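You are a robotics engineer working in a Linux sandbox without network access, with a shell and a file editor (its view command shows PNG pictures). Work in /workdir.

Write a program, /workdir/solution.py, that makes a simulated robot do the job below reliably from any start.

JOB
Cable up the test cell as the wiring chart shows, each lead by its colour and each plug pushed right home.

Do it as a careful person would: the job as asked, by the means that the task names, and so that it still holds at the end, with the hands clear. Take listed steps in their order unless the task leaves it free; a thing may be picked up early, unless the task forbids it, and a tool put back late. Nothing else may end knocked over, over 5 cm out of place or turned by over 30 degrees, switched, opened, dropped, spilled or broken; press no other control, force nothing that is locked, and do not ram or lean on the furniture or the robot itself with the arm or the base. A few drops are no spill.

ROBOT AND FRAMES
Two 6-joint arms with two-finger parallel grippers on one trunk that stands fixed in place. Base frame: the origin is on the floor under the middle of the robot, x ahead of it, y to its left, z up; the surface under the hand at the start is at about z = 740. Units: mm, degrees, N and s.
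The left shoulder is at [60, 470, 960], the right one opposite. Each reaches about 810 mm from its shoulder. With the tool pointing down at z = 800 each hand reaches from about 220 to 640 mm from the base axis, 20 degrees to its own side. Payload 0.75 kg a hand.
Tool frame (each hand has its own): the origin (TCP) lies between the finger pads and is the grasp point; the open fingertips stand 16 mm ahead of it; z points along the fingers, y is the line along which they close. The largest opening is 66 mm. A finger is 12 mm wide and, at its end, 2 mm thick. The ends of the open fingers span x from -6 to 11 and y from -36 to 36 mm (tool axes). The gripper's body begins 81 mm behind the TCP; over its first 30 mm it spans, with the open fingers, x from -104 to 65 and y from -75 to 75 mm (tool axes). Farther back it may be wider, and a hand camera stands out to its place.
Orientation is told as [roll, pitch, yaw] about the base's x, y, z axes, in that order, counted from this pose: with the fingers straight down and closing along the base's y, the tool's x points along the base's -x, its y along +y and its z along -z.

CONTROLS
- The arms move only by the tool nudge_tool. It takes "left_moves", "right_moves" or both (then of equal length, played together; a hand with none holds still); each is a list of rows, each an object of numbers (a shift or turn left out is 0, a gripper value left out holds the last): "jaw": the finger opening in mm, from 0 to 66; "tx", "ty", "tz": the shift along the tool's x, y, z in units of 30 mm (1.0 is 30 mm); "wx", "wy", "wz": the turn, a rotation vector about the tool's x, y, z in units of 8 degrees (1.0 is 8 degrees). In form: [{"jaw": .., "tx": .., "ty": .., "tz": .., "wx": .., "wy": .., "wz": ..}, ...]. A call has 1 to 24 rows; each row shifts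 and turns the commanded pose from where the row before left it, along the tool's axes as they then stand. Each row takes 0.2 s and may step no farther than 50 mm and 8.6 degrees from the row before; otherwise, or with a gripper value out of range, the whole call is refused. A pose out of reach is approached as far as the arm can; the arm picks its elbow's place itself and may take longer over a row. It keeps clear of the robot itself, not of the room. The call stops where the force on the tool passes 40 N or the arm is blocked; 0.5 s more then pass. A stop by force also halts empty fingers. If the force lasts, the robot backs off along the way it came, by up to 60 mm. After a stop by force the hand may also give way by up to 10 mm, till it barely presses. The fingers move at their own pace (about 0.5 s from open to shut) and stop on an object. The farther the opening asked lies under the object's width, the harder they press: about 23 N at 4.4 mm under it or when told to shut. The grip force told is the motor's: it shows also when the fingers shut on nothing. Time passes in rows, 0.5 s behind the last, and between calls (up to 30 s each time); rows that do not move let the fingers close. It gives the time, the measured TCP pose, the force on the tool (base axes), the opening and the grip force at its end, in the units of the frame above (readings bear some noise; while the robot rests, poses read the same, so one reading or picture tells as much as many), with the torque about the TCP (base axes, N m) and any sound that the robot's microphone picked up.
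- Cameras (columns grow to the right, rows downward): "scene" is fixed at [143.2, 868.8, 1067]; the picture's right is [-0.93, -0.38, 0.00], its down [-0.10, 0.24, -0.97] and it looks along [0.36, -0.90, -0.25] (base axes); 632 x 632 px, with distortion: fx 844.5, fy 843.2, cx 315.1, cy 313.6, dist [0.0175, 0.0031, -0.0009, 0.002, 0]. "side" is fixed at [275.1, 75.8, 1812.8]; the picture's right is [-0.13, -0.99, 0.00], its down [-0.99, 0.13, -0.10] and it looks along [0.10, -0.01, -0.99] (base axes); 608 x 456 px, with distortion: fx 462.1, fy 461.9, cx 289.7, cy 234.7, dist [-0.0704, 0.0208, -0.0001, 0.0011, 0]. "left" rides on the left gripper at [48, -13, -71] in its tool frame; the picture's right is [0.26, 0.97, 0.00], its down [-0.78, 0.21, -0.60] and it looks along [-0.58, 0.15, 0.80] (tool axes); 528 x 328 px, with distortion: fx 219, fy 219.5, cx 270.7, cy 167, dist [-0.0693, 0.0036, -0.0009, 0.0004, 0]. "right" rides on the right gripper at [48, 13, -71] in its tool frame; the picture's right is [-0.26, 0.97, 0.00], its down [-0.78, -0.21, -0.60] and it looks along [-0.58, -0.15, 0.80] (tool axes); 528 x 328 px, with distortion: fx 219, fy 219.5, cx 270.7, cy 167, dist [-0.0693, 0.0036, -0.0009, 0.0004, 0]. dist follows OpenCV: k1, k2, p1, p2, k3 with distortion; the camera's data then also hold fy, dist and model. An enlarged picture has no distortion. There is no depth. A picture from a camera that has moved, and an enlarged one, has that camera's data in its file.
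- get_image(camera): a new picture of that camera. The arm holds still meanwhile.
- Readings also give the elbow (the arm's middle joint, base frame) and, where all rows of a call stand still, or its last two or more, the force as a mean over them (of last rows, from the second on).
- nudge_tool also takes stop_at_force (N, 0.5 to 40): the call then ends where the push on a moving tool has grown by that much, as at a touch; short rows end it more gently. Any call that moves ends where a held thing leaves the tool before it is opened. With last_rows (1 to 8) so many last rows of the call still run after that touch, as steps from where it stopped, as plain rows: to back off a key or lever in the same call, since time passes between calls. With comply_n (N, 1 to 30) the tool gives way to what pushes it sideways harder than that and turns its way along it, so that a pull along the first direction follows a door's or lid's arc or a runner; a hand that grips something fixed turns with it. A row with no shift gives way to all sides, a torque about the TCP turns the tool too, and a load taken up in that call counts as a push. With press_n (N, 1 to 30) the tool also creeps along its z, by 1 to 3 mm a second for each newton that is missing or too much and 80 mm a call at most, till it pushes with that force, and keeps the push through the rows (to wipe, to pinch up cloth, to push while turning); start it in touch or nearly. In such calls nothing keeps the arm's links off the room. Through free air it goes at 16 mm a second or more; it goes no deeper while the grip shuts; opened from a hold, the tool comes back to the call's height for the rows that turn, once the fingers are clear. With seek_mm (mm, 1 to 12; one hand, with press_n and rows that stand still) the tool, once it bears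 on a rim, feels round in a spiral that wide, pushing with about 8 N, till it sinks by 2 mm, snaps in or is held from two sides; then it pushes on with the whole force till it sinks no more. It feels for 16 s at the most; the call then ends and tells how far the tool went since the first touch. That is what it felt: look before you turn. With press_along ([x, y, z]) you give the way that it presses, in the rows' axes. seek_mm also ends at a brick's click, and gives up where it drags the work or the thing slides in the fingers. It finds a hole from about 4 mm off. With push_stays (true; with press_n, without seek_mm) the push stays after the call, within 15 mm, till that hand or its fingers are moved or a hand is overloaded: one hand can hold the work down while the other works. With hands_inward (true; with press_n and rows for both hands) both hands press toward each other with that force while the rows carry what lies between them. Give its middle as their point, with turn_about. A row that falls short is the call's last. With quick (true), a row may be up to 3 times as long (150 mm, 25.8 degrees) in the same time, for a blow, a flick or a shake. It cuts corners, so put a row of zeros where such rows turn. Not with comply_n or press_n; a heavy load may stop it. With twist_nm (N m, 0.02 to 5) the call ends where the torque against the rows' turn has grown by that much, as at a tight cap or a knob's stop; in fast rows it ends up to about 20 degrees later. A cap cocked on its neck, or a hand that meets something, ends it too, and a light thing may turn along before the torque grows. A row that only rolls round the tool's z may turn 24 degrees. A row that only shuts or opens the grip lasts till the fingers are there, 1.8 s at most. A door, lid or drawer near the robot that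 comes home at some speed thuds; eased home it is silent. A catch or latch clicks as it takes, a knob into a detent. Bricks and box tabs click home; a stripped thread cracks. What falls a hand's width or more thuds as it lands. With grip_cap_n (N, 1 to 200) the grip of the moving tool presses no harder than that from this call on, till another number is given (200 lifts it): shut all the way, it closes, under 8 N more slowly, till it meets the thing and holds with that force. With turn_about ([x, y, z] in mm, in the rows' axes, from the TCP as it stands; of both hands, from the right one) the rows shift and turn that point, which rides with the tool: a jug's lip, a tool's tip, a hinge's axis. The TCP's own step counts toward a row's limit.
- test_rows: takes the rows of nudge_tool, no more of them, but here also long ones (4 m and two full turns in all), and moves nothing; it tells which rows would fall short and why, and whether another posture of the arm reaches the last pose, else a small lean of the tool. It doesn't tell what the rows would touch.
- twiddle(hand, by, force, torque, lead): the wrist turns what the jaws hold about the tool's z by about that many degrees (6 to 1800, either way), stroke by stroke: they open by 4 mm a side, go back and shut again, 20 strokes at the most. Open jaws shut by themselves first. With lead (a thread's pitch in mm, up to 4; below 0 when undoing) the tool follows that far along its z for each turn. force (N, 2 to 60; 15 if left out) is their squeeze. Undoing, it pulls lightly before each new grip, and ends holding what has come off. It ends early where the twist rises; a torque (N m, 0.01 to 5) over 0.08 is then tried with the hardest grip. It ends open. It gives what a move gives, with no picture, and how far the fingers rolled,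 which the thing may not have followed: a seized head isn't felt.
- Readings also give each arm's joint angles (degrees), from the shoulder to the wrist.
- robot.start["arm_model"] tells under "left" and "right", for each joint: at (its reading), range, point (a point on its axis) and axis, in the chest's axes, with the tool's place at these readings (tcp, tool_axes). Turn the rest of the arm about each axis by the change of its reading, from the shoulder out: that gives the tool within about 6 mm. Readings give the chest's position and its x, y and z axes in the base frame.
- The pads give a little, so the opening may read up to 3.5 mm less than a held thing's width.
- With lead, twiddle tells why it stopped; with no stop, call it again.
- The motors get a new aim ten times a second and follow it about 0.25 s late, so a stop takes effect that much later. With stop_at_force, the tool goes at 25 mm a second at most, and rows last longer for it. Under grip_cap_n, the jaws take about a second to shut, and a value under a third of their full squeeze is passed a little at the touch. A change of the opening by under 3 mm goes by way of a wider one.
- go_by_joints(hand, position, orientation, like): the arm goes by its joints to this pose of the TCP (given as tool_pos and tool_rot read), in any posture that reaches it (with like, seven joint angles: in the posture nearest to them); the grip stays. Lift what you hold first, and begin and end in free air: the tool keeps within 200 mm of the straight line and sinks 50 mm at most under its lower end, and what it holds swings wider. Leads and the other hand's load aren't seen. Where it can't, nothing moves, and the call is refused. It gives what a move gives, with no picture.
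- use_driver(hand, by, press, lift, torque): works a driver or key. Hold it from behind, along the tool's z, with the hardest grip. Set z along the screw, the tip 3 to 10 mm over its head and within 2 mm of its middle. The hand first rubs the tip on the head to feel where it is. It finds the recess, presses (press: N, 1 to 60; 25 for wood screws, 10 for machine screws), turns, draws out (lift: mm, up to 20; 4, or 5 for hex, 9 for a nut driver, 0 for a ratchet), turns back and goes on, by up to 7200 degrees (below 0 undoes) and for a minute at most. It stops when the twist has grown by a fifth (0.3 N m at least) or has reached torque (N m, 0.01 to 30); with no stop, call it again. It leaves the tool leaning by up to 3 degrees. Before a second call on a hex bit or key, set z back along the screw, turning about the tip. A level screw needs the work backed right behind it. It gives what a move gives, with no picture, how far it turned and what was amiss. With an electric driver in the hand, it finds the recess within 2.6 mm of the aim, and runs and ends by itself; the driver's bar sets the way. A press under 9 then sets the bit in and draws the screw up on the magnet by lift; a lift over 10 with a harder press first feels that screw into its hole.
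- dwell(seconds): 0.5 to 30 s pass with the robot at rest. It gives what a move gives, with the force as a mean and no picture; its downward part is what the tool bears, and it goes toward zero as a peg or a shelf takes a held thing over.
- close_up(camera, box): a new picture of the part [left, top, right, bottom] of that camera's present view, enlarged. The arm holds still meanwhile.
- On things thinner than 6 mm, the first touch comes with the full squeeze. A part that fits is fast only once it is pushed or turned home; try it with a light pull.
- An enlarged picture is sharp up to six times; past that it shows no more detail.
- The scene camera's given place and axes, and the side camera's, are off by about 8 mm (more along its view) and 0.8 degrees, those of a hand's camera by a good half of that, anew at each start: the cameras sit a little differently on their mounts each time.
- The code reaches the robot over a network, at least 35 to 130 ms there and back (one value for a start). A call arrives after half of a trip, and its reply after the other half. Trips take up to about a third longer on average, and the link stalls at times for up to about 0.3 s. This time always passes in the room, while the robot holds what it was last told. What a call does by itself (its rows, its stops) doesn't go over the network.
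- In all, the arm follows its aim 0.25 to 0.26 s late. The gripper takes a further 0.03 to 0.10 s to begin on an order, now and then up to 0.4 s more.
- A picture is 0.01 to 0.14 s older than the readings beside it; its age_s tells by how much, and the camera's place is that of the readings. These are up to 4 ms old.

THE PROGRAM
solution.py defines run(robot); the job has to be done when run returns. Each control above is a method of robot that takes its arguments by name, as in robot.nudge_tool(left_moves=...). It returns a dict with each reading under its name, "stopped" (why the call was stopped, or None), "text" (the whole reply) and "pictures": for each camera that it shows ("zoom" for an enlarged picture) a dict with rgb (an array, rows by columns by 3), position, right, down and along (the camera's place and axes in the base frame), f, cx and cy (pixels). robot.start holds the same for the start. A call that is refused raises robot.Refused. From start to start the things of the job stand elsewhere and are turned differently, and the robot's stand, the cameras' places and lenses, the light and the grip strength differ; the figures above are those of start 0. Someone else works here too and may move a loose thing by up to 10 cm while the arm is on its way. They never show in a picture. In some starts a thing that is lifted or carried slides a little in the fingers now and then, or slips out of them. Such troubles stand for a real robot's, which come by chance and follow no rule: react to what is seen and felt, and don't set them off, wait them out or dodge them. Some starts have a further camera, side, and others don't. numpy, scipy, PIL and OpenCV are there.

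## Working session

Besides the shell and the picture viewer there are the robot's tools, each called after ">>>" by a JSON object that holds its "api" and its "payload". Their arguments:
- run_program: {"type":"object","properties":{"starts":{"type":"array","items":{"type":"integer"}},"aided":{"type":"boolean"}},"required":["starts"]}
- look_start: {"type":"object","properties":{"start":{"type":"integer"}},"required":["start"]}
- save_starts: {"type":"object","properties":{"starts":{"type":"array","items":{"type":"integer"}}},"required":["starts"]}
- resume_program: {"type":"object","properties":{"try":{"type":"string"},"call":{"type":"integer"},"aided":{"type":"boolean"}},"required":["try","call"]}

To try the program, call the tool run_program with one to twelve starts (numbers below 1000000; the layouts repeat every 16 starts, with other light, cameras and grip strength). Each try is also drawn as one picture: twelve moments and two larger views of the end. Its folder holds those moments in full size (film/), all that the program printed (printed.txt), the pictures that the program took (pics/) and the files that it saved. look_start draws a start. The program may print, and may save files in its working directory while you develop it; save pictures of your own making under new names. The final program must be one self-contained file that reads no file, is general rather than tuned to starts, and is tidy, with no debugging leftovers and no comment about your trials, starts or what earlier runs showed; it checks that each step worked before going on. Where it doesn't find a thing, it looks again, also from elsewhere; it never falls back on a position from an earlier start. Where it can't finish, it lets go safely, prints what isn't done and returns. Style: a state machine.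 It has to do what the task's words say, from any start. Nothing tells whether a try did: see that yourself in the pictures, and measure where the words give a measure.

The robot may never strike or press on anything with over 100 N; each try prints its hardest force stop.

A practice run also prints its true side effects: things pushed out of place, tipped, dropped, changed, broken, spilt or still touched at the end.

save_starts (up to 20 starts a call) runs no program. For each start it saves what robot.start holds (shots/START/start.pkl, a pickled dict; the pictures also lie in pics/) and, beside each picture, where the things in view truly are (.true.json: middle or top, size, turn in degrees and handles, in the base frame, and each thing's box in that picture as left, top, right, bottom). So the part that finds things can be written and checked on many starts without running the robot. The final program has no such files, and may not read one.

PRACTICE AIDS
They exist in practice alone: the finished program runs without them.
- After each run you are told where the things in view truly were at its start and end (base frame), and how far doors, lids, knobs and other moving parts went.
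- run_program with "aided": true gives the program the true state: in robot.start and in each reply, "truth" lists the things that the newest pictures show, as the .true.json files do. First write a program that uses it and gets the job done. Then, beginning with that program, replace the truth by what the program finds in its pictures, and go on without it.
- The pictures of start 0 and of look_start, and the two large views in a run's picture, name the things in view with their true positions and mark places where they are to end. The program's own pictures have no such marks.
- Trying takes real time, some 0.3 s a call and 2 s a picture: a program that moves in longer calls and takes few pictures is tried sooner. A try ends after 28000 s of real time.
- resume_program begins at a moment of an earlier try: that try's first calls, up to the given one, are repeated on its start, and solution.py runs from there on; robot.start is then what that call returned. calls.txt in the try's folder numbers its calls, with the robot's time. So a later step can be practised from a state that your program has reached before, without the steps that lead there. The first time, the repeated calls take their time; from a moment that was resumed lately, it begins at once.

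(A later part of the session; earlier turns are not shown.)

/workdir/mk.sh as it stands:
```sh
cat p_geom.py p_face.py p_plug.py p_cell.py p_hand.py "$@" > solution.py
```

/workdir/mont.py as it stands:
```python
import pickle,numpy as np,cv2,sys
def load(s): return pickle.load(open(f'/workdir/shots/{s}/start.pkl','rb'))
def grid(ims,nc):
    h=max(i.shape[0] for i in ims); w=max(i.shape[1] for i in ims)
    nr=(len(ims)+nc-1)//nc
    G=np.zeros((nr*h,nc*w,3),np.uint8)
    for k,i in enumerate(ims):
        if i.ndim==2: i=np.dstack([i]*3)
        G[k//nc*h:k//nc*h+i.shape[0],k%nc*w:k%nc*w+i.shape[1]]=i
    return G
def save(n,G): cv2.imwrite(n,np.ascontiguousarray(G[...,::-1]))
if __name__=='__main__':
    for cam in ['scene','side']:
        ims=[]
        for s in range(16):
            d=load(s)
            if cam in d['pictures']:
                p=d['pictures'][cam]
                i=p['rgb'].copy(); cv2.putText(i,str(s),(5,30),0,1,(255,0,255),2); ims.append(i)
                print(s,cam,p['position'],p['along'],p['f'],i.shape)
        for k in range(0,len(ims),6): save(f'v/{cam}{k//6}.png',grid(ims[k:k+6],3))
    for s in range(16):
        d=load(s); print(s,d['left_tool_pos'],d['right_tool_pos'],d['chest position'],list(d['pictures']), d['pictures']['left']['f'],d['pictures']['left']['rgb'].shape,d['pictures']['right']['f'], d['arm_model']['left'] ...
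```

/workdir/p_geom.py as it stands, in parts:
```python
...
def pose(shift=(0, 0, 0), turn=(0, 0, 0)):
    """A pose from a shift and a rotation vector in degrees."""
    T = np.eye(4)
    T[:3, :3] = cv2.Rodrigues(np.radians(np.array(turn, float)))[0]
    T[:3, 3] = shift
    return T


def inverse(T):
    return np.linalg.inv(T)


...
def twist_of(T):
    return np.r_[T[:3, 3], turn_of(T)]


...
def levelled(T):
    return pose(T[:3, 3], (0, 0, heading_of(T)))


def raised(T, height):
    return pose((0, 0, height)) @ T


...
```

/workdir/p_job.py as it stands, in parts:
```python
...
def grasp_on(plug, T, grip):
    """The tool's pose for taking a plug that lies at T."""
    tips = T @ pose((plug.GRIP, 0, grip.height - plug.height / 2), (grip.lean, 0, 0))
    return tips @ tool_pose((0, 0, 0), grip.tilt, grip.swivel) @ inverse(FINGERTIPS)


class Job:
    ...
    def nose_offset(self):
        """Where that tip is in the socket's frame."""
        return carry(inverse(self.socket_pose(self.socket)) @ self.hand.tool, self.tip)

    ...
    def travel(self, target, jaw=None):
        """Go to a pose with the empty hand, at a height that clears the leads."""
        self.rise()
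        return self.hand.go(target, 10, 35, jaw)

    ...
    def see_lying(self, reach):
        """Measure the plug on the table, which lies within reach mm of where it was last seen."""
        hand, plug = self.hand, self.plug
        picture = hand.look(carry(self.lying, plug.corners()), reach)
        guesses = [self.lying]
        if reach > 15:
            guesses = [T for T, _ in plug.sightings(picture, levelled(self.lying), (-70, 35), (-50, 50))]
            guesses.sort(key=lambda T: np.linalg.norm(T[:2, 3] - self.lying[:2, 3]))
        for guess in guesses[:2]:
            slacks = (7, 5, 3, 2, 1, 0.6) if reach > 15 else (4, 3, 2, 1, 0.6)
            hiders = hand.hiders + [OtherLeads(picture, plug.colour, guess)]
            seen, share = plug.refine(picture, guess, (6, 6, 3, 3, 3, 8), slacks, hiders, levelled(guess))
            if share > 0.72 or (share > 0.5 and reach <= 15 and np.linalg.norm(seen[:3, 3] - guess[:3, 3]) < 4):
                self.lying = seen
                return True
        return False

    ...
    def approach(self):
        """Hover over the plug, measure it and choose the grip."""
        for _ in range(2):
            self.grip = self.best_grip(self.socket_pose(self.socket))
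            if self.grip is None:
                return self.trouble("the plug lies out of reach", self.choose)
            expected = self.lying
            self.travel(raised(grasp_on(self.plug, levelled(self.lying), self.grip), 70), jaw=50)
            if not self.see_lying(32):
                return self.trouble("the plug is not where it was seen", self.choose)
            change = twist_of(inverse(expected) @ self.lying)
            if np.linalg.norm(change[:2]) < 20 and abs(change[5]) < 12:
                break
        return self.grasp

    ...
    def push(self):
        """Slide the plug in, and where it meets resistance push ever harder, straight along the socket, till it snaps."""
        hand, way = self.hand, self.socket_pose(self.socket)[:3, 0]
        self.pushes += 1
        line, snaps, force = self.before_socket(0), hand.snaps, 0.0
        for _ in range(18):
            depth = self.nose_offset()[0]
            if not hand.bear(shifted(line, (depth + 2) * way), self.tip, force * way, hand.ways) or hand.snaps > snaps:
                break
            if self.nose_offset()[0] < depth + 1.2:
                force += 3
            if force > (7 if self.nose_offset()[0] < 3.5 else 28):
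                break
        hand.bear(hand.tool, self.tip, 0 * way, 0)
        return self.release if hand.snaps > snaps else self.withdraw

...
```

```bash
cd /workdir && cat dbg.py dev.py res.py pr_lib.py
```

```text
# ---- development wrapper ----
import pickle as _pk, time as _time, io as _io, base64 as _b64, zlib as _zl, copy as _cp, traceback as _tb
np.set_printoptions(linewidth=200,suppress=True,precision=2)
_LOG=[]; _N=[0]; _STEPS=[]; _SNAPS={}; _J=[None]; _S=['']; _PICS={}
def _note(tag,**k): _LOG.append((tag,_N[0],k))
def _wrap(cls,name,after):
    f=getattr(cls,name)
    def g(self,*a,**k):
        r=f(self,*a,**k); after(self,r,*a,**k); return r
    g.__name__=name; setattr(cls,name,g)
def _extra(r): return [l for l in r['text'].split('\n') if not l.startswith(('left_','right_','chest','time','left joints','right joints','stops so far'))]
def _nose():
    j=_J[0]
    try: return j.nose_offset() if j.held is not None and j.socket else None
    except Exception: return None
def _sent(H,r,rows,**k):
    e=_extra(H.reply)
    if 'press_n' in k: _note('press',k=k,nose=_nose(),text=e,colour=_J[0].lead.colour,socket=_J[0].socket,F=H.force)
    if e or 'press_n' in k: print(f"   [{_N[0]}]",{a:b for a,b in k.items() if a!='press_along'},'F',H.force,'gap',H.gap,e,('nose',_nose()) if 'press_n' in k else '')
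_wrap(Hand,'send',_sent)
def _aimed(H,r,*a):
    e=_extra(H.reply)
    if e or not r: print(f"   [{_N[0]}] set_aim",r,e)
_wrap(Hand,'set_aim',_aimed)
def _stepped(kind):
    def f(H,r,target,*a,**k):
        _STEPS.append(dict(side=H.side,n=_N[0],target=target,tool=H.tool,read=H.read,aim=H.aim,joints=H.joints,F=H.force,lag=H.lag.state.copy(),ways=H.ways.copy(),state=_S[0],kind=kind,nose=_nose()))
        m=gap_between(target,H.tool)
        if _S[0] in('align','sight'): print(f"   [{_N[0]}] {kind} nose",_nose(),'turn',m[3:],'F',H.force,H.gap)
        elif _S[0] in('grasp','withdraw','carry','release','put_down') or np.linalg.norm(m[:3])>10: print(f"   [{_N[0]}] {kind} to",target[:3,3].round(),'miss',m,'F',H.force,H.gap)
    return f
_wrap(Hand,'step',_stepped('step')); _wrap(Hand,'advance',_stepped('adv'))
def _bore(H,r,target,tip,force,ways):
    job=_J[0]; M=np.array(H.reply[H.side+'_wrist_torque']); S=job.socket_pose(job.socket); lag=H.arm.posture(H.aim,H.joints)-H.joints
    print(f"   [{_N[0]}] bear {np.linalg.norm(force):.0f} nose",job.nose_offset(),turn_of(inverse(S)@H.tool@job.held).round(1),'F',(H.force@S[:3,:3]).round(1),'M',M)
    _note('bear',force=np.linalg.norm(force),F=H.force,M=M,lag=lag,exp=H.lag.expected(ways),joints=H.joints,J=H.arm.at(H.joints)[1],nose=job.nose_offset(),S=S,side=H.side,socket=job.socket,colour=job.lead.colour,snaps=H.snaps,relax=np.isscalar(ways),pushes=job.pushes,ways=H.ways.copy())
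_wrap(Hand,'bear',_bore)
_wrap(Hand,'find_fingertips',lambda H,r:print('   tips',r,H.mount[:3,3]))
_wrap(Hand,'calibrate',lambda H,r,s:print('     skew',twist_of(H.skew)))
_wrap(Hand,'set_jaw',lambda H,r,j:print(f'   [{_N[0]}] jaw',j,H.gap,'F',H.force))
_wrap(Job,'best_grip',lambda J,r,*a:print('   grip',r))
def _pic(p): return dict(n=p.n,pose=p.pose.copy())
def _front(F,r,pic,guess,spread,slacks=(),hiders=(),about=0):
    name=[n for n,f in FRONTS.items() if f is F][0]; A=pose((0,about,0)); H=_J[0].hand
    print(f'   [{pic.n}] front',name,twist_of(inverse(guess@A)@r[0]@A),len(r[1]),'/',len(F.marks))
    _note('front',pic=_pic(pic),name=name,guess=guess,T=r[0],marks=r[1],tool=H.tool,gap=H.gap,about=about,held=_J[0].held,colour=_J[0].lead.colour,state=_S[0],spread=spread,slacks=slacks)
_wrap(Front,'refine',_front)
_wrap(Front,'search',lambda F,r,pic,*a:print(f'   [{pic.n}] search',round(r[1],2),twist_of(r[0])))
def _plug(P,r,pic,guess,spread,*a,**k):
    H=_J[0].hand; g=_J[0].grip or Grip(22,0,0,4.5); nom=inverse(grasp_on(P,np.eye(4),g._replace(swivel=0,lean=0)))@pose((P.GRIP,0,0))
    print(f'   [{pic.n}] plug',round(r[1],2),twist_of(r[0]),'in hand',twist_of(inverse(H.tool@nom)@r[0]@pose((P.GRIP,0,0))))
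    _note('plug',pic=_pic(pic),colour=P.colour,guess=guess,T=r[0],share=r[1],tool=H.tool,gap=H.gap,state=_S[0],spread=spread,more=a[:1])
_wrap(Plug,'refine',_plug)
_wrap(Plug,'sightings',lambda P,r,pic,fr,*a:(print(f'   [{pic.n}] sightings',[((inverse(_J[0].row)@T)[:2,3].round().tolist(),round(heading_of(inverse(_J[0].row)@T)),round(q,2)) for T,q in r]),_note('sight',pic=_pic(pic),colour=P.colour,frame=fr,span=a,found=r)))
def _looked(H,r,*a,**k): r.n=_N[0]; _PICS[r.n]=(cv2.imencode('.jpg',r.rgb,[cv2.IMWRITE_JPEG_QUALITY,97,cv2.IMWRITE_JPEG_SAMPLING_FACTOR,cv2.IMWRITE_JPEG_SAMPLING_FACTOR_444])[1],r.K,r.pose.copy(),_S[0])
_wrap(Hand,'look',_looked)
class _Robot:
    def __init__(s,r): s._r=r
    def __getattr__(s,n):
        v=getattr(s._r,n)
        if n in('start','Refused'): return v
        def g(**k):
            _N[0]+=1; return v(**k)
        return g
def _named():
    d={n:c for n,c in globals().items() if isinstance(c,type) and n in('Job','Hand','Arm','Lag','Picture','Grip','Lead')}
    d.update({'plug'+n:p for n,p in PLUGS.items()}); return d
def _freeze(job):
    names={id(v):k for k,v in _named().items()}
    class P(_pk.Pickler):
        def persistent_id(s,o):
            if isinstance(o,_Robot): return 'robot'
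            if isinstance(o,np.ndarray) and o.size>5000: return 'none'
            return names.get(id(o))
    b=_io.BytesIO(); P(b,2).dump(job); return _zl.compress(b.getvalue())
def _thaw(blob,robot):
    names=dict(_named(),robot=robot,none=None)
    class U(_pk.Unpickler):
        def persistent_load(s,k): return names[k]
    return U(_io.BytesIO(_zl.decompress(blob))).load()
_RESUME=None; _PROBE=None; _UNTIL=None
def run(robot):
    t=_time.time(); robot=_Robot(robot)
    if _RESUME:
        _N[0],name,blob=_RESUME; job=_thaw(_b64.b64decode(blob),robot); state=getattr(job,name)
    else:
        job=Job(robot); state=job.choose
    _J[0]=job
    try:
        if _PROBE: state=_PROBE(job)
        while state:
            _S[0]=state.__name__
            _SNAPS[_N[0]]=(_S[0],_freeze(job))
            if _UNTIL and _UNTIL(job,_S[0]): break
            print(f'[{_N[0]}] {_S[0]}',job.lead.colour if job.lead else '',job.socket if _S[0] in('approach','push') else '',f"t={job.hand.reply['time'] if job.hand else 0}")
            state=state()
    except Exception: print(_tb.format_exc())
    finally:
        _pk.dump(dict(log=_LOG,pics=_PICS,steps=_STEPS,snaps=_SNAPS,fronts={s:h.fronts for s,h in job.hands.items()}),open('log.pkl','wb'))
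        print('SUMMARY home',len(job.home),'picks',dict(job.picks),'calls',_N[0],'real',round(_time.time()-t),'cpu',round(_time.process_time()))
import json,pickle,glob,sys
for f in ('p_geom.py','p_face.py','p_plug.py','p_cell.py','p_hand.py','p_job.py'): exec(open('/workdir/'+f).read())
from mont import grid,save
np.set_printoptions(linewidth=200,suppress=True,precision=2)
def lp(f):
    p=json.load(open(f[:-4]+'.json')); p['rgb']=cv2.imread(f)[...,::-1].copy(); return Picture(p)
def rp(run,n): return lp(glob.glob(f'/workdir/runs/{run:03d}_*/pics/{n:03d}_*.png')[0])
def draw(p,P,T,hiders=(),k=2,crop=None,im=None,col=None):
    if im is None: im=cv2.resize(p.rgb,None,fx=k,fy=k,interpolation=cv2.INTER_CUBIC)
    pts,_,_,c=P.outline(carry(inverse(T),p.eye)); W=carry(T,pts)
    sh=np.ones(len(W),bool)
    for h in hiders: sh&=~h.meets(p.eye,W,margin=.6)
    uv=(p.project(W)+.5)*k-.5
    for u,cc in zip(uv[sh],c[sh]): cv2.circle(im,tuple((u*16).astype(int)),14,col or ((0,255,255) if cc else (255,0,255)),-1,cv2.LINE_AA,4)
    if crop:
        c=((uv.min(0)+uv.max(0))/2).astype(int); im=cv2.getRectSubPix(im,crop,tuple(map(float,c)))
    return im
def up(im): return np.ascontiguousarray(im[::-1,::-1])
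def rlog(run,start=None):
    return pickle.load(open(glob.glob(f'/workdir/runs/{run:03d}_start{"*" if start is None else start}/log.pkl')[0],'rb'))
def lpic(L,n,P=None):
    j,K,T,_=L['pics'][n]; rgb=cv2.imdecode(j,1)
    p=Picture(dict(rgb=rgb,f=K[0,0],fy=K[1,1],cx=K[0,2],cy=K[1,2],position=T[:3,3],right=T[:3,0],down=T[:3,1],along=T[:3,2]))
    if P is not None: p.pose=P
    p.n=n; return p
def label(im,t):
    im=np.ascontiguousarray(im); cv2.putText(im,str(t),(3,16),0,.55,(255,0,255),2); return im
def fitsize(im,w,h):
    k=min(w/im.shape[1],h/im.shape[0]); return cv2.resize(im,None,fx=k,fy=k,interpolation=cv2.INTER_AREA if k<1 else cv2.INTER_CUBIC)
def show(L,ns,nc=3,w=528,h=400,out='v/m.png'):
    ims=[]
    for n in ns:
        p=lpic(L,n); im=cv2.resize(p.rgb,None,fx=2,fy=2,interpolation=cv2.INTER_CUBIC); t=f'{n} {L["pics"][n][3]}'
        es=[k for tag,m,k in L['log'] if tag=='plug' and k['pic']['n']==n]
        if es:
            k=max(es,key=lambda k:k['share']); p.pose=k['pic']['pose']; im=draw(p,PLUGS[k['colour']],k['T'],Fingers(k['gap']).at(k['tool']),im=im); t+=f' {k["share"]:.2f}'
        for k in [k for tag,m,k in L['log'] if tag=='front' and k['pic']['n']==n]:
            p.pose=k['pic']['pose']; F=FRONTS[k['name']]
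            uv=(p.project(carry(k['T'],np.c_[np.zeros(len(F.marks)),F.marks[:,:2]]))+.5)*2-.5
            for i,u in enumerate(uv): cv2.circle(im,tuple(int(v) for v in np.clip(u,-1e4,1e4)),4,(0,255,0) if i in k['marks'] else (255,0,0),-1)
        ims.append(label(fitsize(up(im),w,h),t))
    save(out,grid(ims,nc))
# usage: res.py RUN START CALL [extra.py ...]  -> builds solution.py that resumes from the state saved at that call
import sys,glob,pickle,base64,os
run,start,n=map(int,sys.argv[1:4])
L=pickle.load(open(glob.glob(f'/workdir/runs/{run:03d}_start{start}/log.pkl')[0],'rb'))
name,blob=L['snaps'][n]
open('/workdir/_res.py','w').write(f'\n_RESUME=({n},{name!r},{base64.b64encode(blob)!r})\n')
os.system('cd /workdir && sh mk.sh p_job.py dbg.py _res.py '+' '.join(sys.argv[4:])); print('resumes at',name)

def _rec(job,tag):
    H=job.hand
    M=np.array(H.reply[H.side+'_wrist_torque']); J=H.arm.at(H.joints)[1]
    tau=-(np.degrees(J[:3]).T@H.force/1000+J[3:].T@M); lag=H.arm.posture(H.aim,H.joints)-H.joints
    S=job.socket_pose(job.socket); e=turn_of(inverse(S)@H.tool@job.held)
    print(tag,'nose',job.nose_offset(),e,'F',(H.force@S[:3,:3]).round(1),'M',M,'tau',tau,'lag',lag)
    _note('rec',what=tag,F=H.force,M=M,tau=tau,lag=lag,joints=H.joints,J=J,tool=H.tool)
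def _dq(H,dq,n=2,still=2):
    q=H.arm.posture(H.aim,H.joints); rows=[]
    for k in range(n):
        aim=H.arm.at(q+dq*(k+1)/n)[0]; step=twist_of(inverse(H.aim)@aim)/(30,30,30,8,8,8); H.aim=aim
        rows.append(dict(zip(("tx","ty","tz","wx","wy","wz"),step.tolist())))
    return H.send(rows+[STILL]*still)
def _Jtip(job):
    H=job.hand; J=H.arm.at(H.joints)[1]
    J[:3]+=np.radians(np.cross(J[3:].T,H.tool[:3,:3]@carry(job.held,(job.plug.nose_length,0,0)))).T
    return J
```

```bash
cd /workdir && python3 - <<'E'
s=open('p_job.py').read()
s=s.replace("self.travel(raised(grasp_on(self.plug, levelled(self.lying), self.grip), 70), jaw=50)","self.travel(grasp_on(self.plug, levelled(self.lying), self.grip) @ pose((0, 0, -78)), jaw=50)")
s=s.replace("""            guesses = [T for T, _ in plug.sightings(picture, levelled(self.lying), (-70, 35), (-50, 50))]
            guesses.sort(key=lambda T: np.linalg.norm(T[:2, 3] - self.lying[:2, 3]))
""","""            def doubt(sighting):
                change = twist_of(inverse(self.lying) @ sighting[0])
                return np.linalg.norm(change[:2]) / 200 + abs(change[5]) / 600 - sighting[1]

            sightings = plug.sightings(picture, levelled(self.lying), (-70, 35), (-50, 50))
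            guesses = [T for T, _ in sorted(sightings, key=doubt)]
""")
s=s.replace("if force > (7 if self.nose_offset()[0] < 3.5 else 28):","if force > (7 if self.nose_offset()[0] < 2.5 else 25):")
open('p_job.py','w').write(s)
E
sh mk.sh p_job.py dbg.py && python3 -c "import solution"
```

```text
(no output)
```

>>> {"api": "run_program", "payload": {"starts": [0,2,4,6]}}

```text
start 0: the program ran to its end; ended at 615 s after 421 calls; force stops 0; side effects: none; picture: runs/020_start0/film.png
truly, at the start (base frame, mm): red lead middle [357.0, 366.0, 743.0]; red plug middle [487.0, 315.0, 747.0], turned -130.0 degrees; red plug middle [429.0, 246.0, 747.0], turned -130.0 degrees; green lead middle [361.0, 183.0, 743.0]; green plug middle [500.0, 170.0, 747.0], turned -114.0 degrees; green plug middle [464.0, 88.0, 747.0], turned -114.0 degrees; white lead middle [326.0, -5.0, 743.0]; white plug middle [466.0, 1.0, 746.0], turned -106.0 degrees; white plug middle [441.0, -85.0, 746.0], turned -106.0 degrees; yellow lead middle [278.0, -182.0, 743.0]; yellow plug middle [410.0, -228.0, 746.0], turned -128.0 degrees; yellow plug middle [355.0, -299.0, 746.0], turned -128.0 degrees
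truly, at the end (base frame, mm): red lead middle [395.0, 248.0, 752.0]; red plug middle [566.0, 326.0, 780.0], turned -98.0 degrees; red plug middle [424.0, 38.0, 750.0], turned -164.0 degrees; green lead middle [405.0, 129.0, 772.0]; green plug middle [546.0, 197.0, 780.0], turned -96.0 degrees; green plug middle [529.0, 79.0, 780.0], turned -98.0 degrees; white lead middle [369.0, -129.0, 754.0]; white plug middle [506.0, -90.0, 780.0], turned -97.0 degrees; white plug middle [489.0, -203.0, 779.0], turned -99.0 degrees; yellow lead middle [378.0, -193.0, 760.0]; yellow plug middle [514.0, -35.0, 780.0], turned -98.0 degrees; yellow plug middle [465.0, -378.0, 780.0], turned -99.0 degrees
32.9
   [396] plug 0.0 [419.46  29.9  739.46  24.43   1.47 -73.04] in hand [  5.29  -7.97 -23.06  -0.34   0.15   0.09]
red lead: the plug is not where it was seen
[396] choose red  t=565.2
[396] find red  t=565.2
   [399] sightings [([-101.0, 16.0], -70, 1.28), ([-116.0, 70.0], 100, 0.77)]
[399] approach red ('controller', 'STOP') t=571.5
   grip Grip(tilt=29, swivel=0, lean=0, height=4.5)
   [401] sightings [([-113.0, 19.0], -60, 1.25), ([-136.0, 70.0], 110, 0.78)]
   [401] plug 0.99 [419.56  30.   739.51  24.52   1.32 -73.  ] in hand [ 31.79 -14.22 -71.39  16.57  15.4    5.  ]
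[401] grasp red  t=576.4
   [402] step to [410.  47. 781.] miss [-0.26 -0.36 -0.73 -0.09 -0.16  0.19] F [-3.9  7.8  1.7] 26.0
   [403] plug 0.14 [416.33  29.28 739.15   0.22   0.27 -77.27] in hand [  5.9   -9.66 -25.72 -17.18 -14.82  -3.45]
red lead: the plug is not where it was seen
[403] choose red  t=579.7
[403] find red  t=579.7
   [406] sightings [([-101.0, 16.0], -70, 1.28), ([-116.0, 70.0], 100, 0.76)]
[406] approach red ('controller', 'STOP') t=586.1
   grip Grip(tilt=29, swivel=0, lean=0, height=7.0)
   [408] sightings [([-113.0, 19.0], -60, 1.25), ([-136.0, 70.0], 110, 0.77)]
   [408] plug 0.99 [419.47  30.13 739.43  24.71   1.25 -73.  ] in hand [ 29.96 -13.55 -72.59  16.84  15.66   5.01]
[408] grasp red  t=591.0
   [409] step to [409.  46. 783.] miss [ 0.81 -0.57  0.26 -0.    0.02  0.31] F [-5.1  7.7  1.6] 20.0
   [410] plug 0.0 [419.47  30.13 739.43  24.71   1.25 -73.  ] in hand [  5.36  -7.9  -22.32   0.1   -0.1   -0.28]
red lead: the plug is not where it was seen
[410] choose red  t=594.3
[410] find red  t=594.3
   [413] sightings [([-101.0, 16.0], -70, 1.28), ([-115.0, 70.0], 100, 0.77)]
[413] approach red ('controller', 'STOP') t=600.6
   grip Grip(tilt=29, swivel=0, lean=0, height=6.0)
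   [415] sightings [([-114.0, 21.0], -60, 1.24)]
   [415] plug 0.98 [419.46  29.87 739.43  24.53   1.44 -73.09] in hand [ 30.99 -13.14 -71.43  16.97  15.42   4.72]
[415] grasp red  t=605.5
   [416] step to [410.  46. 782.] miss [ 0.64 -0.52  1.32 -0.43  0.11  0.06] F [-4.4  7.6  2.3] 32.7
   [417] plug 0.0 [419.46  29.87 739.43  24.53   1.44 -73.09] in hand [  5.47  -7.84 -23.45   0.24   0.36  -0.11]
red lead: the plug is not where it was seen
[417] choose red  t=608.9
[417] inspect red  t=608.9
[417] finish red  t=608.9
Not done: the red lead is not home in socket STOP of the controller.
SUMMARY home 7 picks {'green': 2, 'red': 10, 'white': 2, 'yellow': 2} calls 421 real 926 cpu 28

start 2: the program ran to its end; ended at 466 s after 349 calls; force stops 0; side effects: none; picture: runs/020_start2/film.png
truly, at the start (base frame, mm): red lead middle [362.0, 233.0, 743.0]; red plug middle [465.0, 329.0, 747.0], turned -66.0 degrees; red plug middle [502.0, 247.0, 747.0], turned -66.0 degrees; green lead middle [315.0, 130.0, 745.0]; green plug middle [454.0, 146.0, 748.0], turned -100.0 degrees; green plug middle [438.0, 62.0, 748.0], turned -100.0 degrees; white lead middle [320.0, 12.0, 744.0]; white plug middle [457.0, -16.0, 746.0], turned -120.0 degrees; white plug middle [412.0, -94.0, 746.0], turned -120.0 degrees; yellow lead middle [298.0, -165.0, 743.0]; yellow plug middle [439.0, -171.0, 746.0], turned -111.0 degrees; yellow plug middle [406.0, -255.0, 746.0], turned -111.0 degrees
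truly, at the end (base frame, mm): red lead middle [425.0, 190.0, 758.0]; red plug middle [566.0, 326.0, 780.0], turned -98.0 degrees; red plug middle [522.0, 25.0, 781.0], turned -98.0 degrees; green lead middle [426.0, 85.0, 761.0]; green plug middle [547.0, 197.0, 779.0], turned -97.0 degrees; green plug middle [530.0, 79.0, 780.0], turned -98.0 degrees; white lead middle [374.0, -108.0, 757.0]; white plug middle [506.0, -89.0, 780.0], turned -98.0 degrees; white plug middle [489.0, -203.0, 780.0], turned -98.0 degrees; yellow lead middle [378.0, -193.0, 756.0]; yellow plug middle [514.0, -35.0, 779.0], turned -97.0 degrees; yellow plug middle [464.0, -378.0, 780.0], turned -99.0 degrees
 5 / 46
[323] align yellow  t=430.9
   [324] step nose [-27.    -0.7   -1.17] turn [-0.26  0.38  0.54] F [-5.6 -9.8  1.5] 13.8
   [325] front controller [-0.12  0.66 -0.16 -0.06 -0.17  0.01] 4 / 46
   [326] adv nose [-16.12  -0.24  -1.08] turn [-0.04  0.32 -0.07] F [ -8.2 -11.3   1.9] 13.8
   [327] plug 1.0 [494.51 -28.39 780.3   -0.1    0.2   -7.96] in hand [-0.04  0.09  2.01 -0.3  -0.15 -0.07]
   [328] front controller [-0.06 -0.11 -0.17  0.02 -0.1  -0.05] 4 / 46
   [329] adv nose [-7.03 -0.7  -0.33] turn [-0.09  0.4  -0.05] F [ -7.3 -11.3   2.6] 13.8
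   [330] adv nose [-3.62 -0.34  0.3 ] turn [-0.02  0.29 -0.1 ] F [-1.5 -0.4  1.7] 13.8
[330] push yellow ('controller', 'LAN') t=439.5
   [331] bear 0 nose [-2.09  0.56  1.35] [ 0.1 -0.2  0. ] F [-1.2 -2.1  1.7] M [-0.16  0.15 -0.1 ]
   [332] bear 0 nose [-0.36 -1.08  0.44] [ 0.1 -0.2 -0.1] F [-4.9 -9.9  2.8] M [-0.09  0.07 -0.06]
   [333] bear 0 nose [-0.08 -0.93  0.14] [ 0.  -0.2 -0. ] F [ -5.8 -10.8   2.6] M [-0.04 -0.05 -0.03]
   [334] bear 3 nose [2.2  0.19 0.32] [ 0.1 -0.2  0.1] F [ -8.7 -13.4   1.8] M [ 0.14 -0.14  0.12]
   [335] bear 3 nose [2.64 0.46 0.26] [ 0.1 -0.1  0.1] F [ -8.4 -12.4   2.1] M [ 0.11 -0.12  0.07]
   [336] bear 6 nose [3.72 0.45 0.11] [ 0.  -0.4  0.1] F [-8.8 -9.6  2.2] M [0.12 0.13 0.  ]
   [337] bear 9 nose [5.71 0.81 0.05] [ 0.2 -0.5 -0. ] F [-4.   2.   1.5] M [-0.19  0.3  -0.21]
   [338] bear 9 nose [ 5.83  0.82 -0.  ] [ 0.2 -0.6 -0. ] F [-11.2 -11.3   2. ] M [ 0.03  0.07 -0.06]
   [339] bear 12 nose [ 6.89  0.44 -0.12] [-0.3 -0.6  0.1] F [-15.8 -15.9   1.7] M [ 0.1  -0.05  0.07]
   [340] bear 15 nose [ 7.08  0.47 -0.02] [-0.3 -0.6  0.2] F [-16.5 -15.8   1.5] M [ 0.02  0.15 -0.09]
   [341] bear 18 nose [ 7.37  0.65 -0.02] [-0.2 -0.6  0.2] F [-13.7  -7.7   1.7] M [-0.16  0.38 -0.32]
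   [342] bear 21 nose [9.77 0.62 0.22] [-0.1 -0.9  0.2] F [-7.7  3.5 -3.7] M [-0.07  0.53 -0.21]
   [343] {} F [-20.4 -13.   -1.7] gap 13.8 ['heard: snap'] 
   [343] bear 21 nose [11.04  0.56  0.36] [-0.3 -1.   0.6] F [-18.4 -15.7  -1.5] M [0.21 0.17 0.08]
   [344] bear 0 nose [12.06  0.46  0.12] [-0.1 -1.5  0.3] F [4.4 9.6 3.1] M [-0.23 -0.03 -0.25]
[344] release yellow  t=456.9
   [345] jaw 33 32.8 F [-4.5 -5.1 -0.1]
   [346] step to [490. -28. 838.] miss [-0.09 -1.57 -6.74 -0.27 -0.06 -0.16] F [ 7.5  9.7 -4.9] 32.8
[346] choose yellow  t=460.9
[346] inspect yellow  t=460.9
[346] finish yellow  t=460.9
SUMMARY home 8 picks {'green': 2, 'red': 2, 'white': 2, 'yellow': 2} calls 349 real 833 cpu 21

start 4: the program ran to its end; ended at 723 s after 499 calls; force stops 0; side effects: none; picture: runs/020_start4/film.png
truly, at the start (base frame, mm): red lead middle [359.0, 254.0, 743.0]; red plug middle [497.0, 281.0, 747.0], turned -98.0 degrees; red plug middle [484.0, 192.0, 747.0], turned -98.0 degrees; green lead middle [261.0, 32.0, 744.0]; green plug middle [385.0, 99.0, 747.0], turned -80.0 degrees; green plug middle [395.0, 10.0, 748.0], turned -76.0 degrees; white lead middle [337.0, -119.0, 744.0]; white plug middle [463.0, -59.0, 746.0], turned -83.0 degrees; white plug middle [473.0, -148.0, 746.0], turned -84.0 degrees; yellow lead middle [289.0, -207.0, 744.0]; yellow plug middle [429.0, -193.0, 746.0], turned -102.0 degrees; yellow plug middle [410.0, -282.0, 746.0], turned -104.0 degrees
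truly, at the end (base frame, mm): red lead middle [425.0, 195.0, 756.0]; red plug middle [566.0, 326.0, 780.0], turned -97.0 degrees; red plug middle [521.0, 25.0, 780.0], turned -98.0 degrees; green lead middle [418.0, 115.0, 756.0]; green plug middle [547.0, 198.0, 779.0], turned -98.0 degrees; green plug middle [530.0, 79.0, 780.0], turned -99.0 degrees; white lead middle [389.0, -89.0, 758.0]; white plug middle [506.0, -89.0, 780.0], turned -99.0 degrees; white plug middle [490.0, -203.0, 779.0], turned -99.0 degrees; yellow lead middle [378.0, -193.0, 755.0]; yellow plug middle [514.0, -35.0, 780.0], turned -97.0 degrees; yellow plug middle [464.0, -378.0, 780.0], turned -99.0 degrees
n hand [ 1.45  0.11  2.29 -0.75 -0.3  -0.03]
   [474] front controller [ 0.14 -0.24 -0.53  0.12  0.01 -0.02] 3 / 46
[474] align yellow  t=688.5
   [475] step nose [-25.51   2.54  -0.6 ] turn [ 0.2  -0.06  0.16] F [-3.8 -7.4  1.1] 14.1
   [476] front controller [-0.39  0.14  0.4  -0.07 -0.19 -0.14] 6 / 46
   [477] adv nose [-15.37  -1.74  -0.75] turn [-0.   -0.03 -0.25] F [ -7.5 -10.2   2. ] 14.1
   [478] plug 1.0 [498.04 -33.   779.14   0.13   0.28  -8.35] in hand [ 1.31  0.14  2.4  -0.85 -0.15 -0.05]
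   [479] front controller [-0.  0. -0.  0. -0.  0.] 0 / 46
   [480] adv nose [-8.25 -0.01  0.36] turn [-0.1   0.04 -0.16] F [ -8.1 -10.9   1.9] 14.1
   [481] adv nose [-2.07 -1.77 -1.08] turn [-0.17  0.15 -0.31] F [ -7.1 -10.7   2.1] 14.1
[481] push yellow ('controller', 'LAN') t=697.0
   [482] bear 0 nose [-0.15 -0.82 -0.38] [-0.3  0.1  0.1] F [-5.  -9.5  2. ] M [-0.07  0.   -0.02]
   [483] bear 0 nose [ 0.7  -0.18 -0.52] [-0.2  0.   0.3] F [ -6.8 -12.3   1.3] M [ 0.02 -0.08  0.07]
   [484] bear 3 nose [2.47 0.34 0.06] [-0.  -0.1  0.2] F [-4.9 -4.1  2.8] M [-0.12  0.14 -0.12]
   [485] bear 3 nose [2.56 0.35 0.06] [-0.  -0.1  0.2] F [-7.3 -8.8  2.9] M [ 0.05  0.   -0.04]
   [486] bear 6 nose [4.18 0.34 0.12] [-0.4 -0.2  0.1] F [-11.4 -13.7   2.3] M [ 0.11 -0.05  0.08]
   [487] bear 6 nose [6.23 0.2  0.19] [-0.4 -0.3 -0.1] F [-12.4 -15.7   2.5] M [ 0.04 -0.1   0.06]
   [488] bear 6 nose [6.4  0.18 0.12] [-0.5 -0.2 -0.2] F [-13.  -14.9   1.8] M [ 0.04 -0.11 -0.03]
   [489] bear 9 nose [7.08 0.33 0.06] [-0.4 -0.1 -0.1] F [-10.4 -10.5   3.4] M [ 0.05  0.03 -0.11]
   [490] bear 12 nose [7.41 0.35 0.22] [-0.5 -0.2  0. ] F [-12.9 -11.3   2.5] M [ 0.04  0.26 -0.13]
   [491] bear 15 nose [7.6  0.39 0.12] [-0.5 -0.2  0.1] F [-14.8 -12.5   2.7] M [-0.21  0.14 -0.27]
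   [492] bear 18 nose [8.15 0.28 0.09] [-0.6 -0.3  0.1] F [-18.3 -18.2   2.5] M [ 0.19  0.15 -0.09]
   [493] {} F [-11.9  -2.4  -1.5] gap 14.1 ['heard: snap'] 
   [493] bear 21 nose [11.34  0.19  0.43] [-0.3 -0.5  0.1] F [-11.4  -4.1  -1.5] M [-0.07  0.47 -0.2 ]
   [494] bear 0 nose [11.69  0.47  0.32] [-0.6 -0.8  0.6] F [ 1.6 -0.3 -2. ] M [ 0.12 -0.13  0.11]
[494] release yellow  t=713.9
   [495] jaw 33 33.0 F [ 3.1  4.1 -0.4]
   [496] step to [491. -30. 836.] miss [-1.9  -1.5  -0.93 -0.33  0.16  0.31] F [ 6.7  8.2 -4.2] 33.0
[496] choose yellow  t=718.0
[496] inspect yellow  t=718.0
[496] finish yellow  t=718.0
SUMMARY home 8 picks {'green': 4, 'red': 3, 'white': 2, 'yellow': 2} calls 499 real 1115 cpu 29

start 6: the program ran to its end; ended at 649 s after 487 calls; force stops 0; side effects: none; picture: runs/020_start6/film.png
truly, at the start (base frame, mm): red lead middle [333.0, 312.0, 744.0]; red plug middle [444.0, 398.0, 747.0], turned -71.0 degrees; red plug middle [474.0, 314.0, 747.0], turned -71.0 degrees; green lead middle [331.0, 200.0, 744.0]; green plug middle [461.0, 153.0, 747.0], turned -127.0 degrees; green plug middle [408.0, 79.0, 747.0], turned -128.0 degrees; white lead middle [328.0, -82.0, 743.0]; white plug middle [461.0, -127.0, 746.0], turned -127.0 degrees; white plug middle [406.0, -199.0, 746.0], turned -127.0 degrees; yellow lead middle [278.0, -260.0, 743.0]; yellow plug middle [419.0, -266.0, 746.0], turned -111.0 degrees; yellow plug middle [386.0, -350.0, 746.0], turned -111.0 degrees
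truly, at the end (base frame, mm): red lead middle [425.0, 194.0, 757.0]; red plug middle [565.0, 326.0, 780.0], turned -97.0 degrees; red plug middle [522.0, 24.0, 781.0], turned -98.0 degrees; green lead middle [408.0, 151.0, 757.0]; green plug middle [547.0, 198.0, 780.0], turned -98.0 degrees; green plug middle [529.0, 80.0, 780.0], turned -100.0 degrees; white lead middle [370.0, -119.0, 755.0]; white plug middle [506.0, -89.0, 780.0], turned -98.0 degrees; white plug middle [489.0, -203.0, 780.0], turned -98.0 degrees; yellow lead middle [378.0, -193.0, 759.0]; yellow plug middle [514.0, -35.0, 780.0], turned -98.0 degrees; yellow plug middle [465.0, -378.0, 780.0], turned -99.0 degrees
 -0.08  0.06 -0.24 -0.35 -0.16] 4 / 46
[461] align yellow  t=613.4
   [462] step nose [-26.77  -0.29  -1.39] turn [-0.08  0.32  0.08] F [-8.2 -9.8  2. ] 13.7
   [463] front controller [-0.8   0.22 -0.17  0.12  0.01 -0.  ] 3 / 46
   [464] adv nose [-13.45  -1.04   1.12] turn [-0.35 -0.06  0.15] F [-4.9 -6.5  2.9] 13.7
   [465] plug 1.0 [506.46 -44.69 781.25   0.02   1.79  -8.07] in hand [-1.05  0.08  0.52 -0.49 -1.05  0.2 ]
   [466] front controller [-0. -0.  0.  0.  0.  0.] 0 / 46
   [467] adv nose [-7.07  0.08  0.18] turn [0.08 0.   0.16] F [-6.3 -8.2  0.9] 13.7
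   [468] adv nose [-4.06  0.31 -0.22] turn [0.08 0.   0.16] F [ -8.8 -10.8   1. ] 13.7
[468] push yellow ('controller', 'LAN') t=621.6
   [469] bear 0 nose [-2.33  0.21  0.04] [0.1 0.  0.3] F [ -7.5 -12.2   1.4] M [ 0.15 -0.16  0.11]
   [470] bear 0 nose [-1.12  0.89  0.28] [0.1 0.  0.3] F [ -7.6 -12.7   1.3] M [ 0.16 -0.16  0.09]
   [471] bear 0 nose [0.36 0.4  0.42] [0.1 0.  0.3] F [ -7.1 -13.8   0.8] M [ 0.15 -0.17  0.08]
   [472] bear 0 nose [0.98 0.93 0.24] [-0.  0.  0.] F [ -8.1 -13.3   3.1] M [ 0.13 -0.21  0.07]
   [473] bear 3 nose [1.73 0.83 0.02] [-0.  -0.1  0. ] F [ -9.6 -12.6   1.5] M [ 0.18 -0.01  0.04]
   [474] bear 6 nose [2.78 0.73 0.37] [-0.1 -0.3 -0. ] F [-7.9 -8.   2.1] M [-0.07  0.24 -0.15]
   [475] bear 9 nose [3.08 0.89 0.28] [-0.1 -0.3  0.2] F [-9.3 -7.   2.2] M [-0.13  0.24 -0.16]
   [476] bear 12 nose [5.18 0.72 0.16] [-0.  -0.5  0.2] F [-10.4  -7.5  -1.1] M [-0.11  0.29 -0.15]
   [477] bear 12 nose [5.93 1.32 0.04] [ 0.1 -0.6  0.2] F [-16.3 -15.9   2. ] M [ 0.18 -0.01  0.  ]
   [478] bear 15 nose [6.38 1.38 0.2 ] [-0.4 -0.5  0.1] F [-17.2 -16.2  -0. ] M [0.22 0.1  0.05]
   [479] bear 18 nose [6.78 1.44 0.01] [-0.4 -0.5  0.1] F [-13.3  -7.6   1.3] M [ 0.19  0.23 -0.1 ]
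   [480] bear 21 nose [7.3  1.62 0.14] [-0.5 -0.7  0.2] F [-17.2 -11.    0.3] M [ 0.14  0.35 -0.16]
   [481] {} F [-16.4  -7.   -3. ] gap 13.7 ['heard: snap'] 
   [481] bear 24 nose [10.66  1.62  0.07] [-0.6 -1.1  0.7] F [-15.1  -9.3  -3.5] M [-0.01  0.48 -0.12]
   [482] bear 0 nose [11.1   0.51  0.52] [-0.5 -1.5  0.7] F [-4.  -5.9 -2.6] M [ 0.14 -0.07  0.15]
[482] release yellow  t=639.6
   [483] jaw 33 33.0 F [-1.4 -3.7  0.6]
   [484] step to [501. -43. 841.] miss [-1.3  -2.11 -2.62 -0.24  0.24 -0.23] F [ 6.2  6.9 -4.7] 33.0
[484] choose yellow  t=644.0
[484] inspect yellow  t=644.0
[484] finish yellow  t=644.0
SUMMARY home 8 picks {'green': 2, 'red': 3, 'white': 2, 'yellow': 3} calls 487 real 1019 cpu 26
```

```bash
cd /workdir && cat > tr.sh <<'E'
# usage: tr.sh RUN  -> troubles and withdraws per start
for d in runs/$(printf %03d $1)_start*; do echo "== $d"; grep -E "lead: |withdraw|Not done|SUMMARY|Traceback|Error" $d/printed.txt | cut -c1-150 | uniq -c | head -${2:-30}; done
E
sh tr.sh 20 40
cat > pushes.py <<'E'
from dev import *
runs=[int(a) for a in sys.argv[1:]]
for run in runs:
  for d in sorted(glob.glob(f'runs/{run:03d}_start*')):
    L=pickle.load(open(d+'/log.pkl','rb')); cur=[]
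    for tag,n,k in L['log']:
        if tag!='bear': continue
        cur.append((n,k))
        if k['relax']:
            ks=[k for _,k in cur[:-1]]; ok=k['snaps']>ks[0]['snaps'] or (len(ks)==1)
            near=min(ks,key=lambda k:abs(k['nose'][0]-0))
            print(d[5:],cur[0][0],k['colour'].ljust(6),k['socket'][0][:10].ljust(10),'try',k['pushes'],'OK  ' if ok else 'FAIL','n',len(ks),'F',round(ks[-1]['force']),'at0',near['nose'],'end',ks[-1]['nose'],'relaxed',k['nose'])
            cur=[]
E
python3 pushes.py 20
```

```text
== runs/020_start0
      1 red lead: the plug sits askew in the fingers
      2 red lead: the plug is not where it was seen
      1 [224] withdraw white  t=309.4
      6 red lead: the plug is not where it was seen
      1 Not done: the red lead is not home in socket STOP of the controller.
      1 SUMMARY home 7 picks {'green': 2, 'red': 10, 'white': 2, 'yellow': 2} calls 421 real 926 cpu 28
== runs/020_start2
      1 SUMMARY home 8 picks {'green': 2, 'red': 2, 'white': 2, 'yellow': 2} calls 349 real 833 cpu 21
== runs/020_start4
      1 [64] withdraw green  t=92.5
      1 green lead: the fingers shut to 0 mm, not on the plug alone
      1 green lead: the plug is not where it was seen
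      1 [150] withdraw green  t=238.4
      1 red lead: the plug is not between the fingers
      1 [314] withdraw white  t=466.9
      1 [402] withdraw yellow  t=593.5
      1 [453] withdraw yellow  t=662.5
      1 [470] withdraw yellow  t=683.7
      1 SUMMARY home 8 picks {'green': 4, 'red': 3, 'white': 2, 'yellow': 2} calls 499 real 1115 cpu 29
== runs/020_start6
      1 [52] withdraw green  t=65.2
      1 red lead: the socket is not to be seen
      1 [258] withdraw white  t=349.7
      1 [313] withdraw white  t=418.5
      1 yellow lead: the socket is not to be seen
      1 [424] withdraw yellow  t=570.0
      1 [441] withdraw yellow  t=590.1
      1 [457] withdraw yellow  t=609.0
      1 SUMMARY home 8 picks {'green': 2, 'red': 3, 'white': 2, 'yellow': 3} calls 487 real 1019 cpu 26
020_start0 47 green  enabling s try 1 OK   n 12 F 15 at0 [-0.9  -1.08  0.3 ] end [12.21 -0.2  -0.94] relaxed [12.41  0.07 -0.9 ]
020_start0 84 green  controller try 1 OK   n 12 F 15 at0 [ 0.48  0.21 -1.07] end [11.23 -0.27 -0.78] relaxed [11.33  0.05 -0.78]
020_start0 121 red    stop stati try 1 OK   n 12 F 12 at0 [1.24 0.19 0.22] end [14.32  0.15 -1.1 ] relaxed [14.2   0.28 -1.  ]
020_start0 220 white  cell camer try 1 FAIL n 4 F 6 at0 [-0.2   0.63 -0.21] end [ 0.99  0.81 -0.08] relaxed [ 1.    0.71 -0.23]
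020_start0 236 white  cell camer try 2 OK   n 11 F 21 at0 [ 0.58  1.14 -0.05] end [9.12 1.6  0.45] relaxed [9.26 1.07 0.52]
020_start0 272 white  controller try 1 OK   n 13 F 21 at0 [0.16 1.53 0.44] end [9.05 1.83 0.45] relaxed [9.64 0.89 0.64]
020_start0 311 yellow network sw try 1 OK   n 12 F 18 at0 [ 0.29  0.6  -0.32] end [12.93  0.92  0.36] relaxed [12.96  0.71  0.42]
020_start0 358 yellow controller try 1 OK   n 14 F 24 at0 [-0.22  0.83 -0.05] end [11.6   2.47  0.82] relaxed [11.54  1.6   1.24]
020_start2 48 green  enabling s try 1 OK   n 11 F 15 at0 [ 0.33 -0.6  -0.14] end [12.62 -0.16 -0.88] relaxed [12.56 -0.47 -1.08]
020_start2 84 green  controller try 1 OK   n 14 F 18 at0 [-0.12  0.08 -0.45] end [12.92  0.18 -0.63] relaxed [13.19 -0.11 -0.73]
020_start2 123 red    stop stati try 1 OK   n 10 F 9 at0 [ 0.21 -0.17  0.63] end [13.    0.12 -1.27] relaxed [12.91  0.05 -1.27]
020_start2 158 red    controller try 1 OK   n 10 F 12 at0 [0.65 0.14 0.02] end [12.4  -0.07 -0.31] relaxed [12.3  -0.24 -0.18]
020_start2 220 white  cell camer try 1 OK   n 12 F 21 at0 [0.33 0.65 0.04] end [9.86 0.81 0.25] relaxed [10.06  0.79  0.26]
020_start2 257 white  controller try 1 OK   n 13 F 21 at0 [-0.81  0.51 -0.25] end [12.14 -0.59  0.05] relaxed [12.14 -0.68  0.06]
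020_start2 295 yellow network sw try 1 OK   n 11 F 12 at0 [ 0.42 -0.95  0.74] end [11.67  0.37 -0.03] relaxed [11.96  0.43  0.02]
020_start2 331 yellow controller try 1 OK   n 13 F 21 at0 [-0.08 -0.93  0.14] end [11.04  0.56  0.36] relaxed [12.06  0.46  0.12]
020_start4 59 green  enabling s try 1 FAIL n 5 F 6 at0 [-1.06 -0.25  0.47] end [ 2.02 -2.36 -1.53] relaxed [ 1.75 -2.56 -1.63]
020_start4 76 green  enabling s try 2 OK   n 11 F 9 at0 [ 0.7  -0.41  0.  ] end [12.13  0.12 -0.84] relaxed [12.33  0.19 -0.74]
020_start4 144 green  controller try 1 FAIL n 6 F 6 at0 [-0.17 -0.63 -0.21] end [ 0.33 -1.69 -0.35] relaxed [-0.01 -2.15 -0.66]
020_start4 162 green  controller try 2 OK   n 13 F 18 at0 [-0.07  0.17  0.47] end [12.07 -0.   -0.09] relaxed [11.83  0.21  0.29]
020_start4 200 red    stop stati try 1 OK   n 10 F 12 at0 [-1.51  1.73 -0.47] end [13.52  0.34 -0.99] relaxed [13.28  0.47 -0.84]
020_start4 248 red    controller try 1 OK   n 11 F 15 at0 [-0.3   0.04 -0.04] end [10.41  0.22 -0.49] relaxed [10.58  0.45 -0.28]
020_start4 309 white  cell camer try 1 FAIL n 5 F 6 at0 [0.26 0.37 0.26] end [2.34 0.81 0.33] relaxed [2.23 0.75 0.62]
020_start4 326 white  cell camer try 2 OK   n 9 F 18 at0 [1.57 0.89 0.56] end [9.86 0.57 0.85] relaxed [9.96 0.67 0.81]
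020_start4 361 white  controller try 1 OK   n 10 F 21 at0 [ 0.63 -0.41  0.32] end [10.22  0.2   0.83] relaxed [10.57  0.53  0.84]
020_start4 397 yellow network sw try 1 FAIL n 5 F 6 at0 [ 0.02  1.47 -0.6 ] end [ 0.11  1.57 -0.74] relaxed [-0.04  1.86 -0.79]
020_start4 414 yellow network sw try 2 OK   n 10 F 12 at0 [0.26 1.02 1.18] end [10.82  0.54  0.37] relaxed [10.79  0.64  0.37]
020_start4 449 yellow controller try 1 FAIL n 4 F 6 at0 [ 0.07 -3.77 -2.17] end [ 0.13 -3.39 -1.88] relaxed [-0.78 -5.25 -4.14]
020_start4 465 yellow controller try 2 FAIL n 5 F 6 at0 [ 0.55  0.05 -0.73] end [ 1.28  0.69 -0.36] relaxed [1.41 0.33 0.11]
020_start4 482 yellow controller try 3 OK   n 12 F 21 at0 [-0.15 -0.82 -0.38] end [11.34  0.19  0.43] relaxed [11.69  0.47  0.32]
020_start6 46 green  enabling s try 1 FAIL n 6 F 6 at0 [-0.33 -0.72 -0.25] end [ 2.44 -1.38 -2.03] relaxed [ 2.07 -2.65 -2.27]
020_start6 64 green  enabling s try 2 OK   n 12 F 15 at0 [-1.02  0.33 -0.94] end [12.66  1.32 -0.76] relaxed [12.74  1.07 -0.8 ]
020_start6 101 green  controller try 1 OK   n 9 F 15 at0 [-1.13  0.97 -0.23] end [11.31  0.73 -0.3 ] relaxed [11.56  0.46 -0.35]
020_start6 157 red    stop stati try 1 OK   n 10 F 15 at0 [-0.64 -0.16  0.24] end [12.77  0.6  -1.21] relaxed [12.78  0.51 -1.22]
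020_start6 192 red    controller try 1 OK   n 10 F 12 at0 [-0.97 -0.93 -0.57] end [12.73  1.04 -0.65] relaxed [12.62  0.92 -0.6 ]
020_start6 253 white  cell camer try 1 FAIL n 5 F 6 at0 [-0.26  1.52 -0.34] end [ 2.09  0.93 -0.23] relaxed [ 2.22  0.61 -0.17]
020_start6 270 white  cell camer try 2 OK   n 11 F 18 at0 [0.06 0.68 0.02] end [9.11 0.91 0.32] relaxed [9.18 0.36 0.23]
020_start6 308 white  controller try 1 FAIL n 5 F 6 at0 [0.15 0.1  0.01] end [2.08 1.07 0.01] relaxed [ 2.22  0.77 -0.03]
020_start6 325 white  controller try 2 OK   n 13 F 21 at0 [ 0.17  0.29 -0.49] end [11.06  1.88  0.01] relaxed [10.91  1.04  0.07]
020_start6 383 yellow network sw try 1 OK   n 10 F 15 at0 [-0.65 -0.33 -0.33] end [11.82  0.63 -0.31] relaxed [12.42  0.22 -0.14]
020_start6 419 yellow controller try 1 FAIL n 5 F 6 at0 [-0.58  3.28 -1.12] end [-0.58  3.28 -1.12] relaxed [-0.69  3.53 -0.08]
020_start6 436 yellow controller try 2 FAIL n 5 F 6 at0 [0.18 0.62 0.06] end [2.07 0.93 0.45] relaxed [1.8  0.71 0.2 ]
020_start6 453 yellow controller try 3 FAIL n 4 F 6 at0 [-0.55  0.85 -1.14] end [-0.55  0.85 -1.14] relaxed [-0.26  0.91 -0.37]
020_start6 469 yellow controller try 4 OK   n 13 F 24 at0 [0.36 0.4  0.42] end [10.66  1.62  0.07] relaxed [11.1   0.51  0.52]
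```

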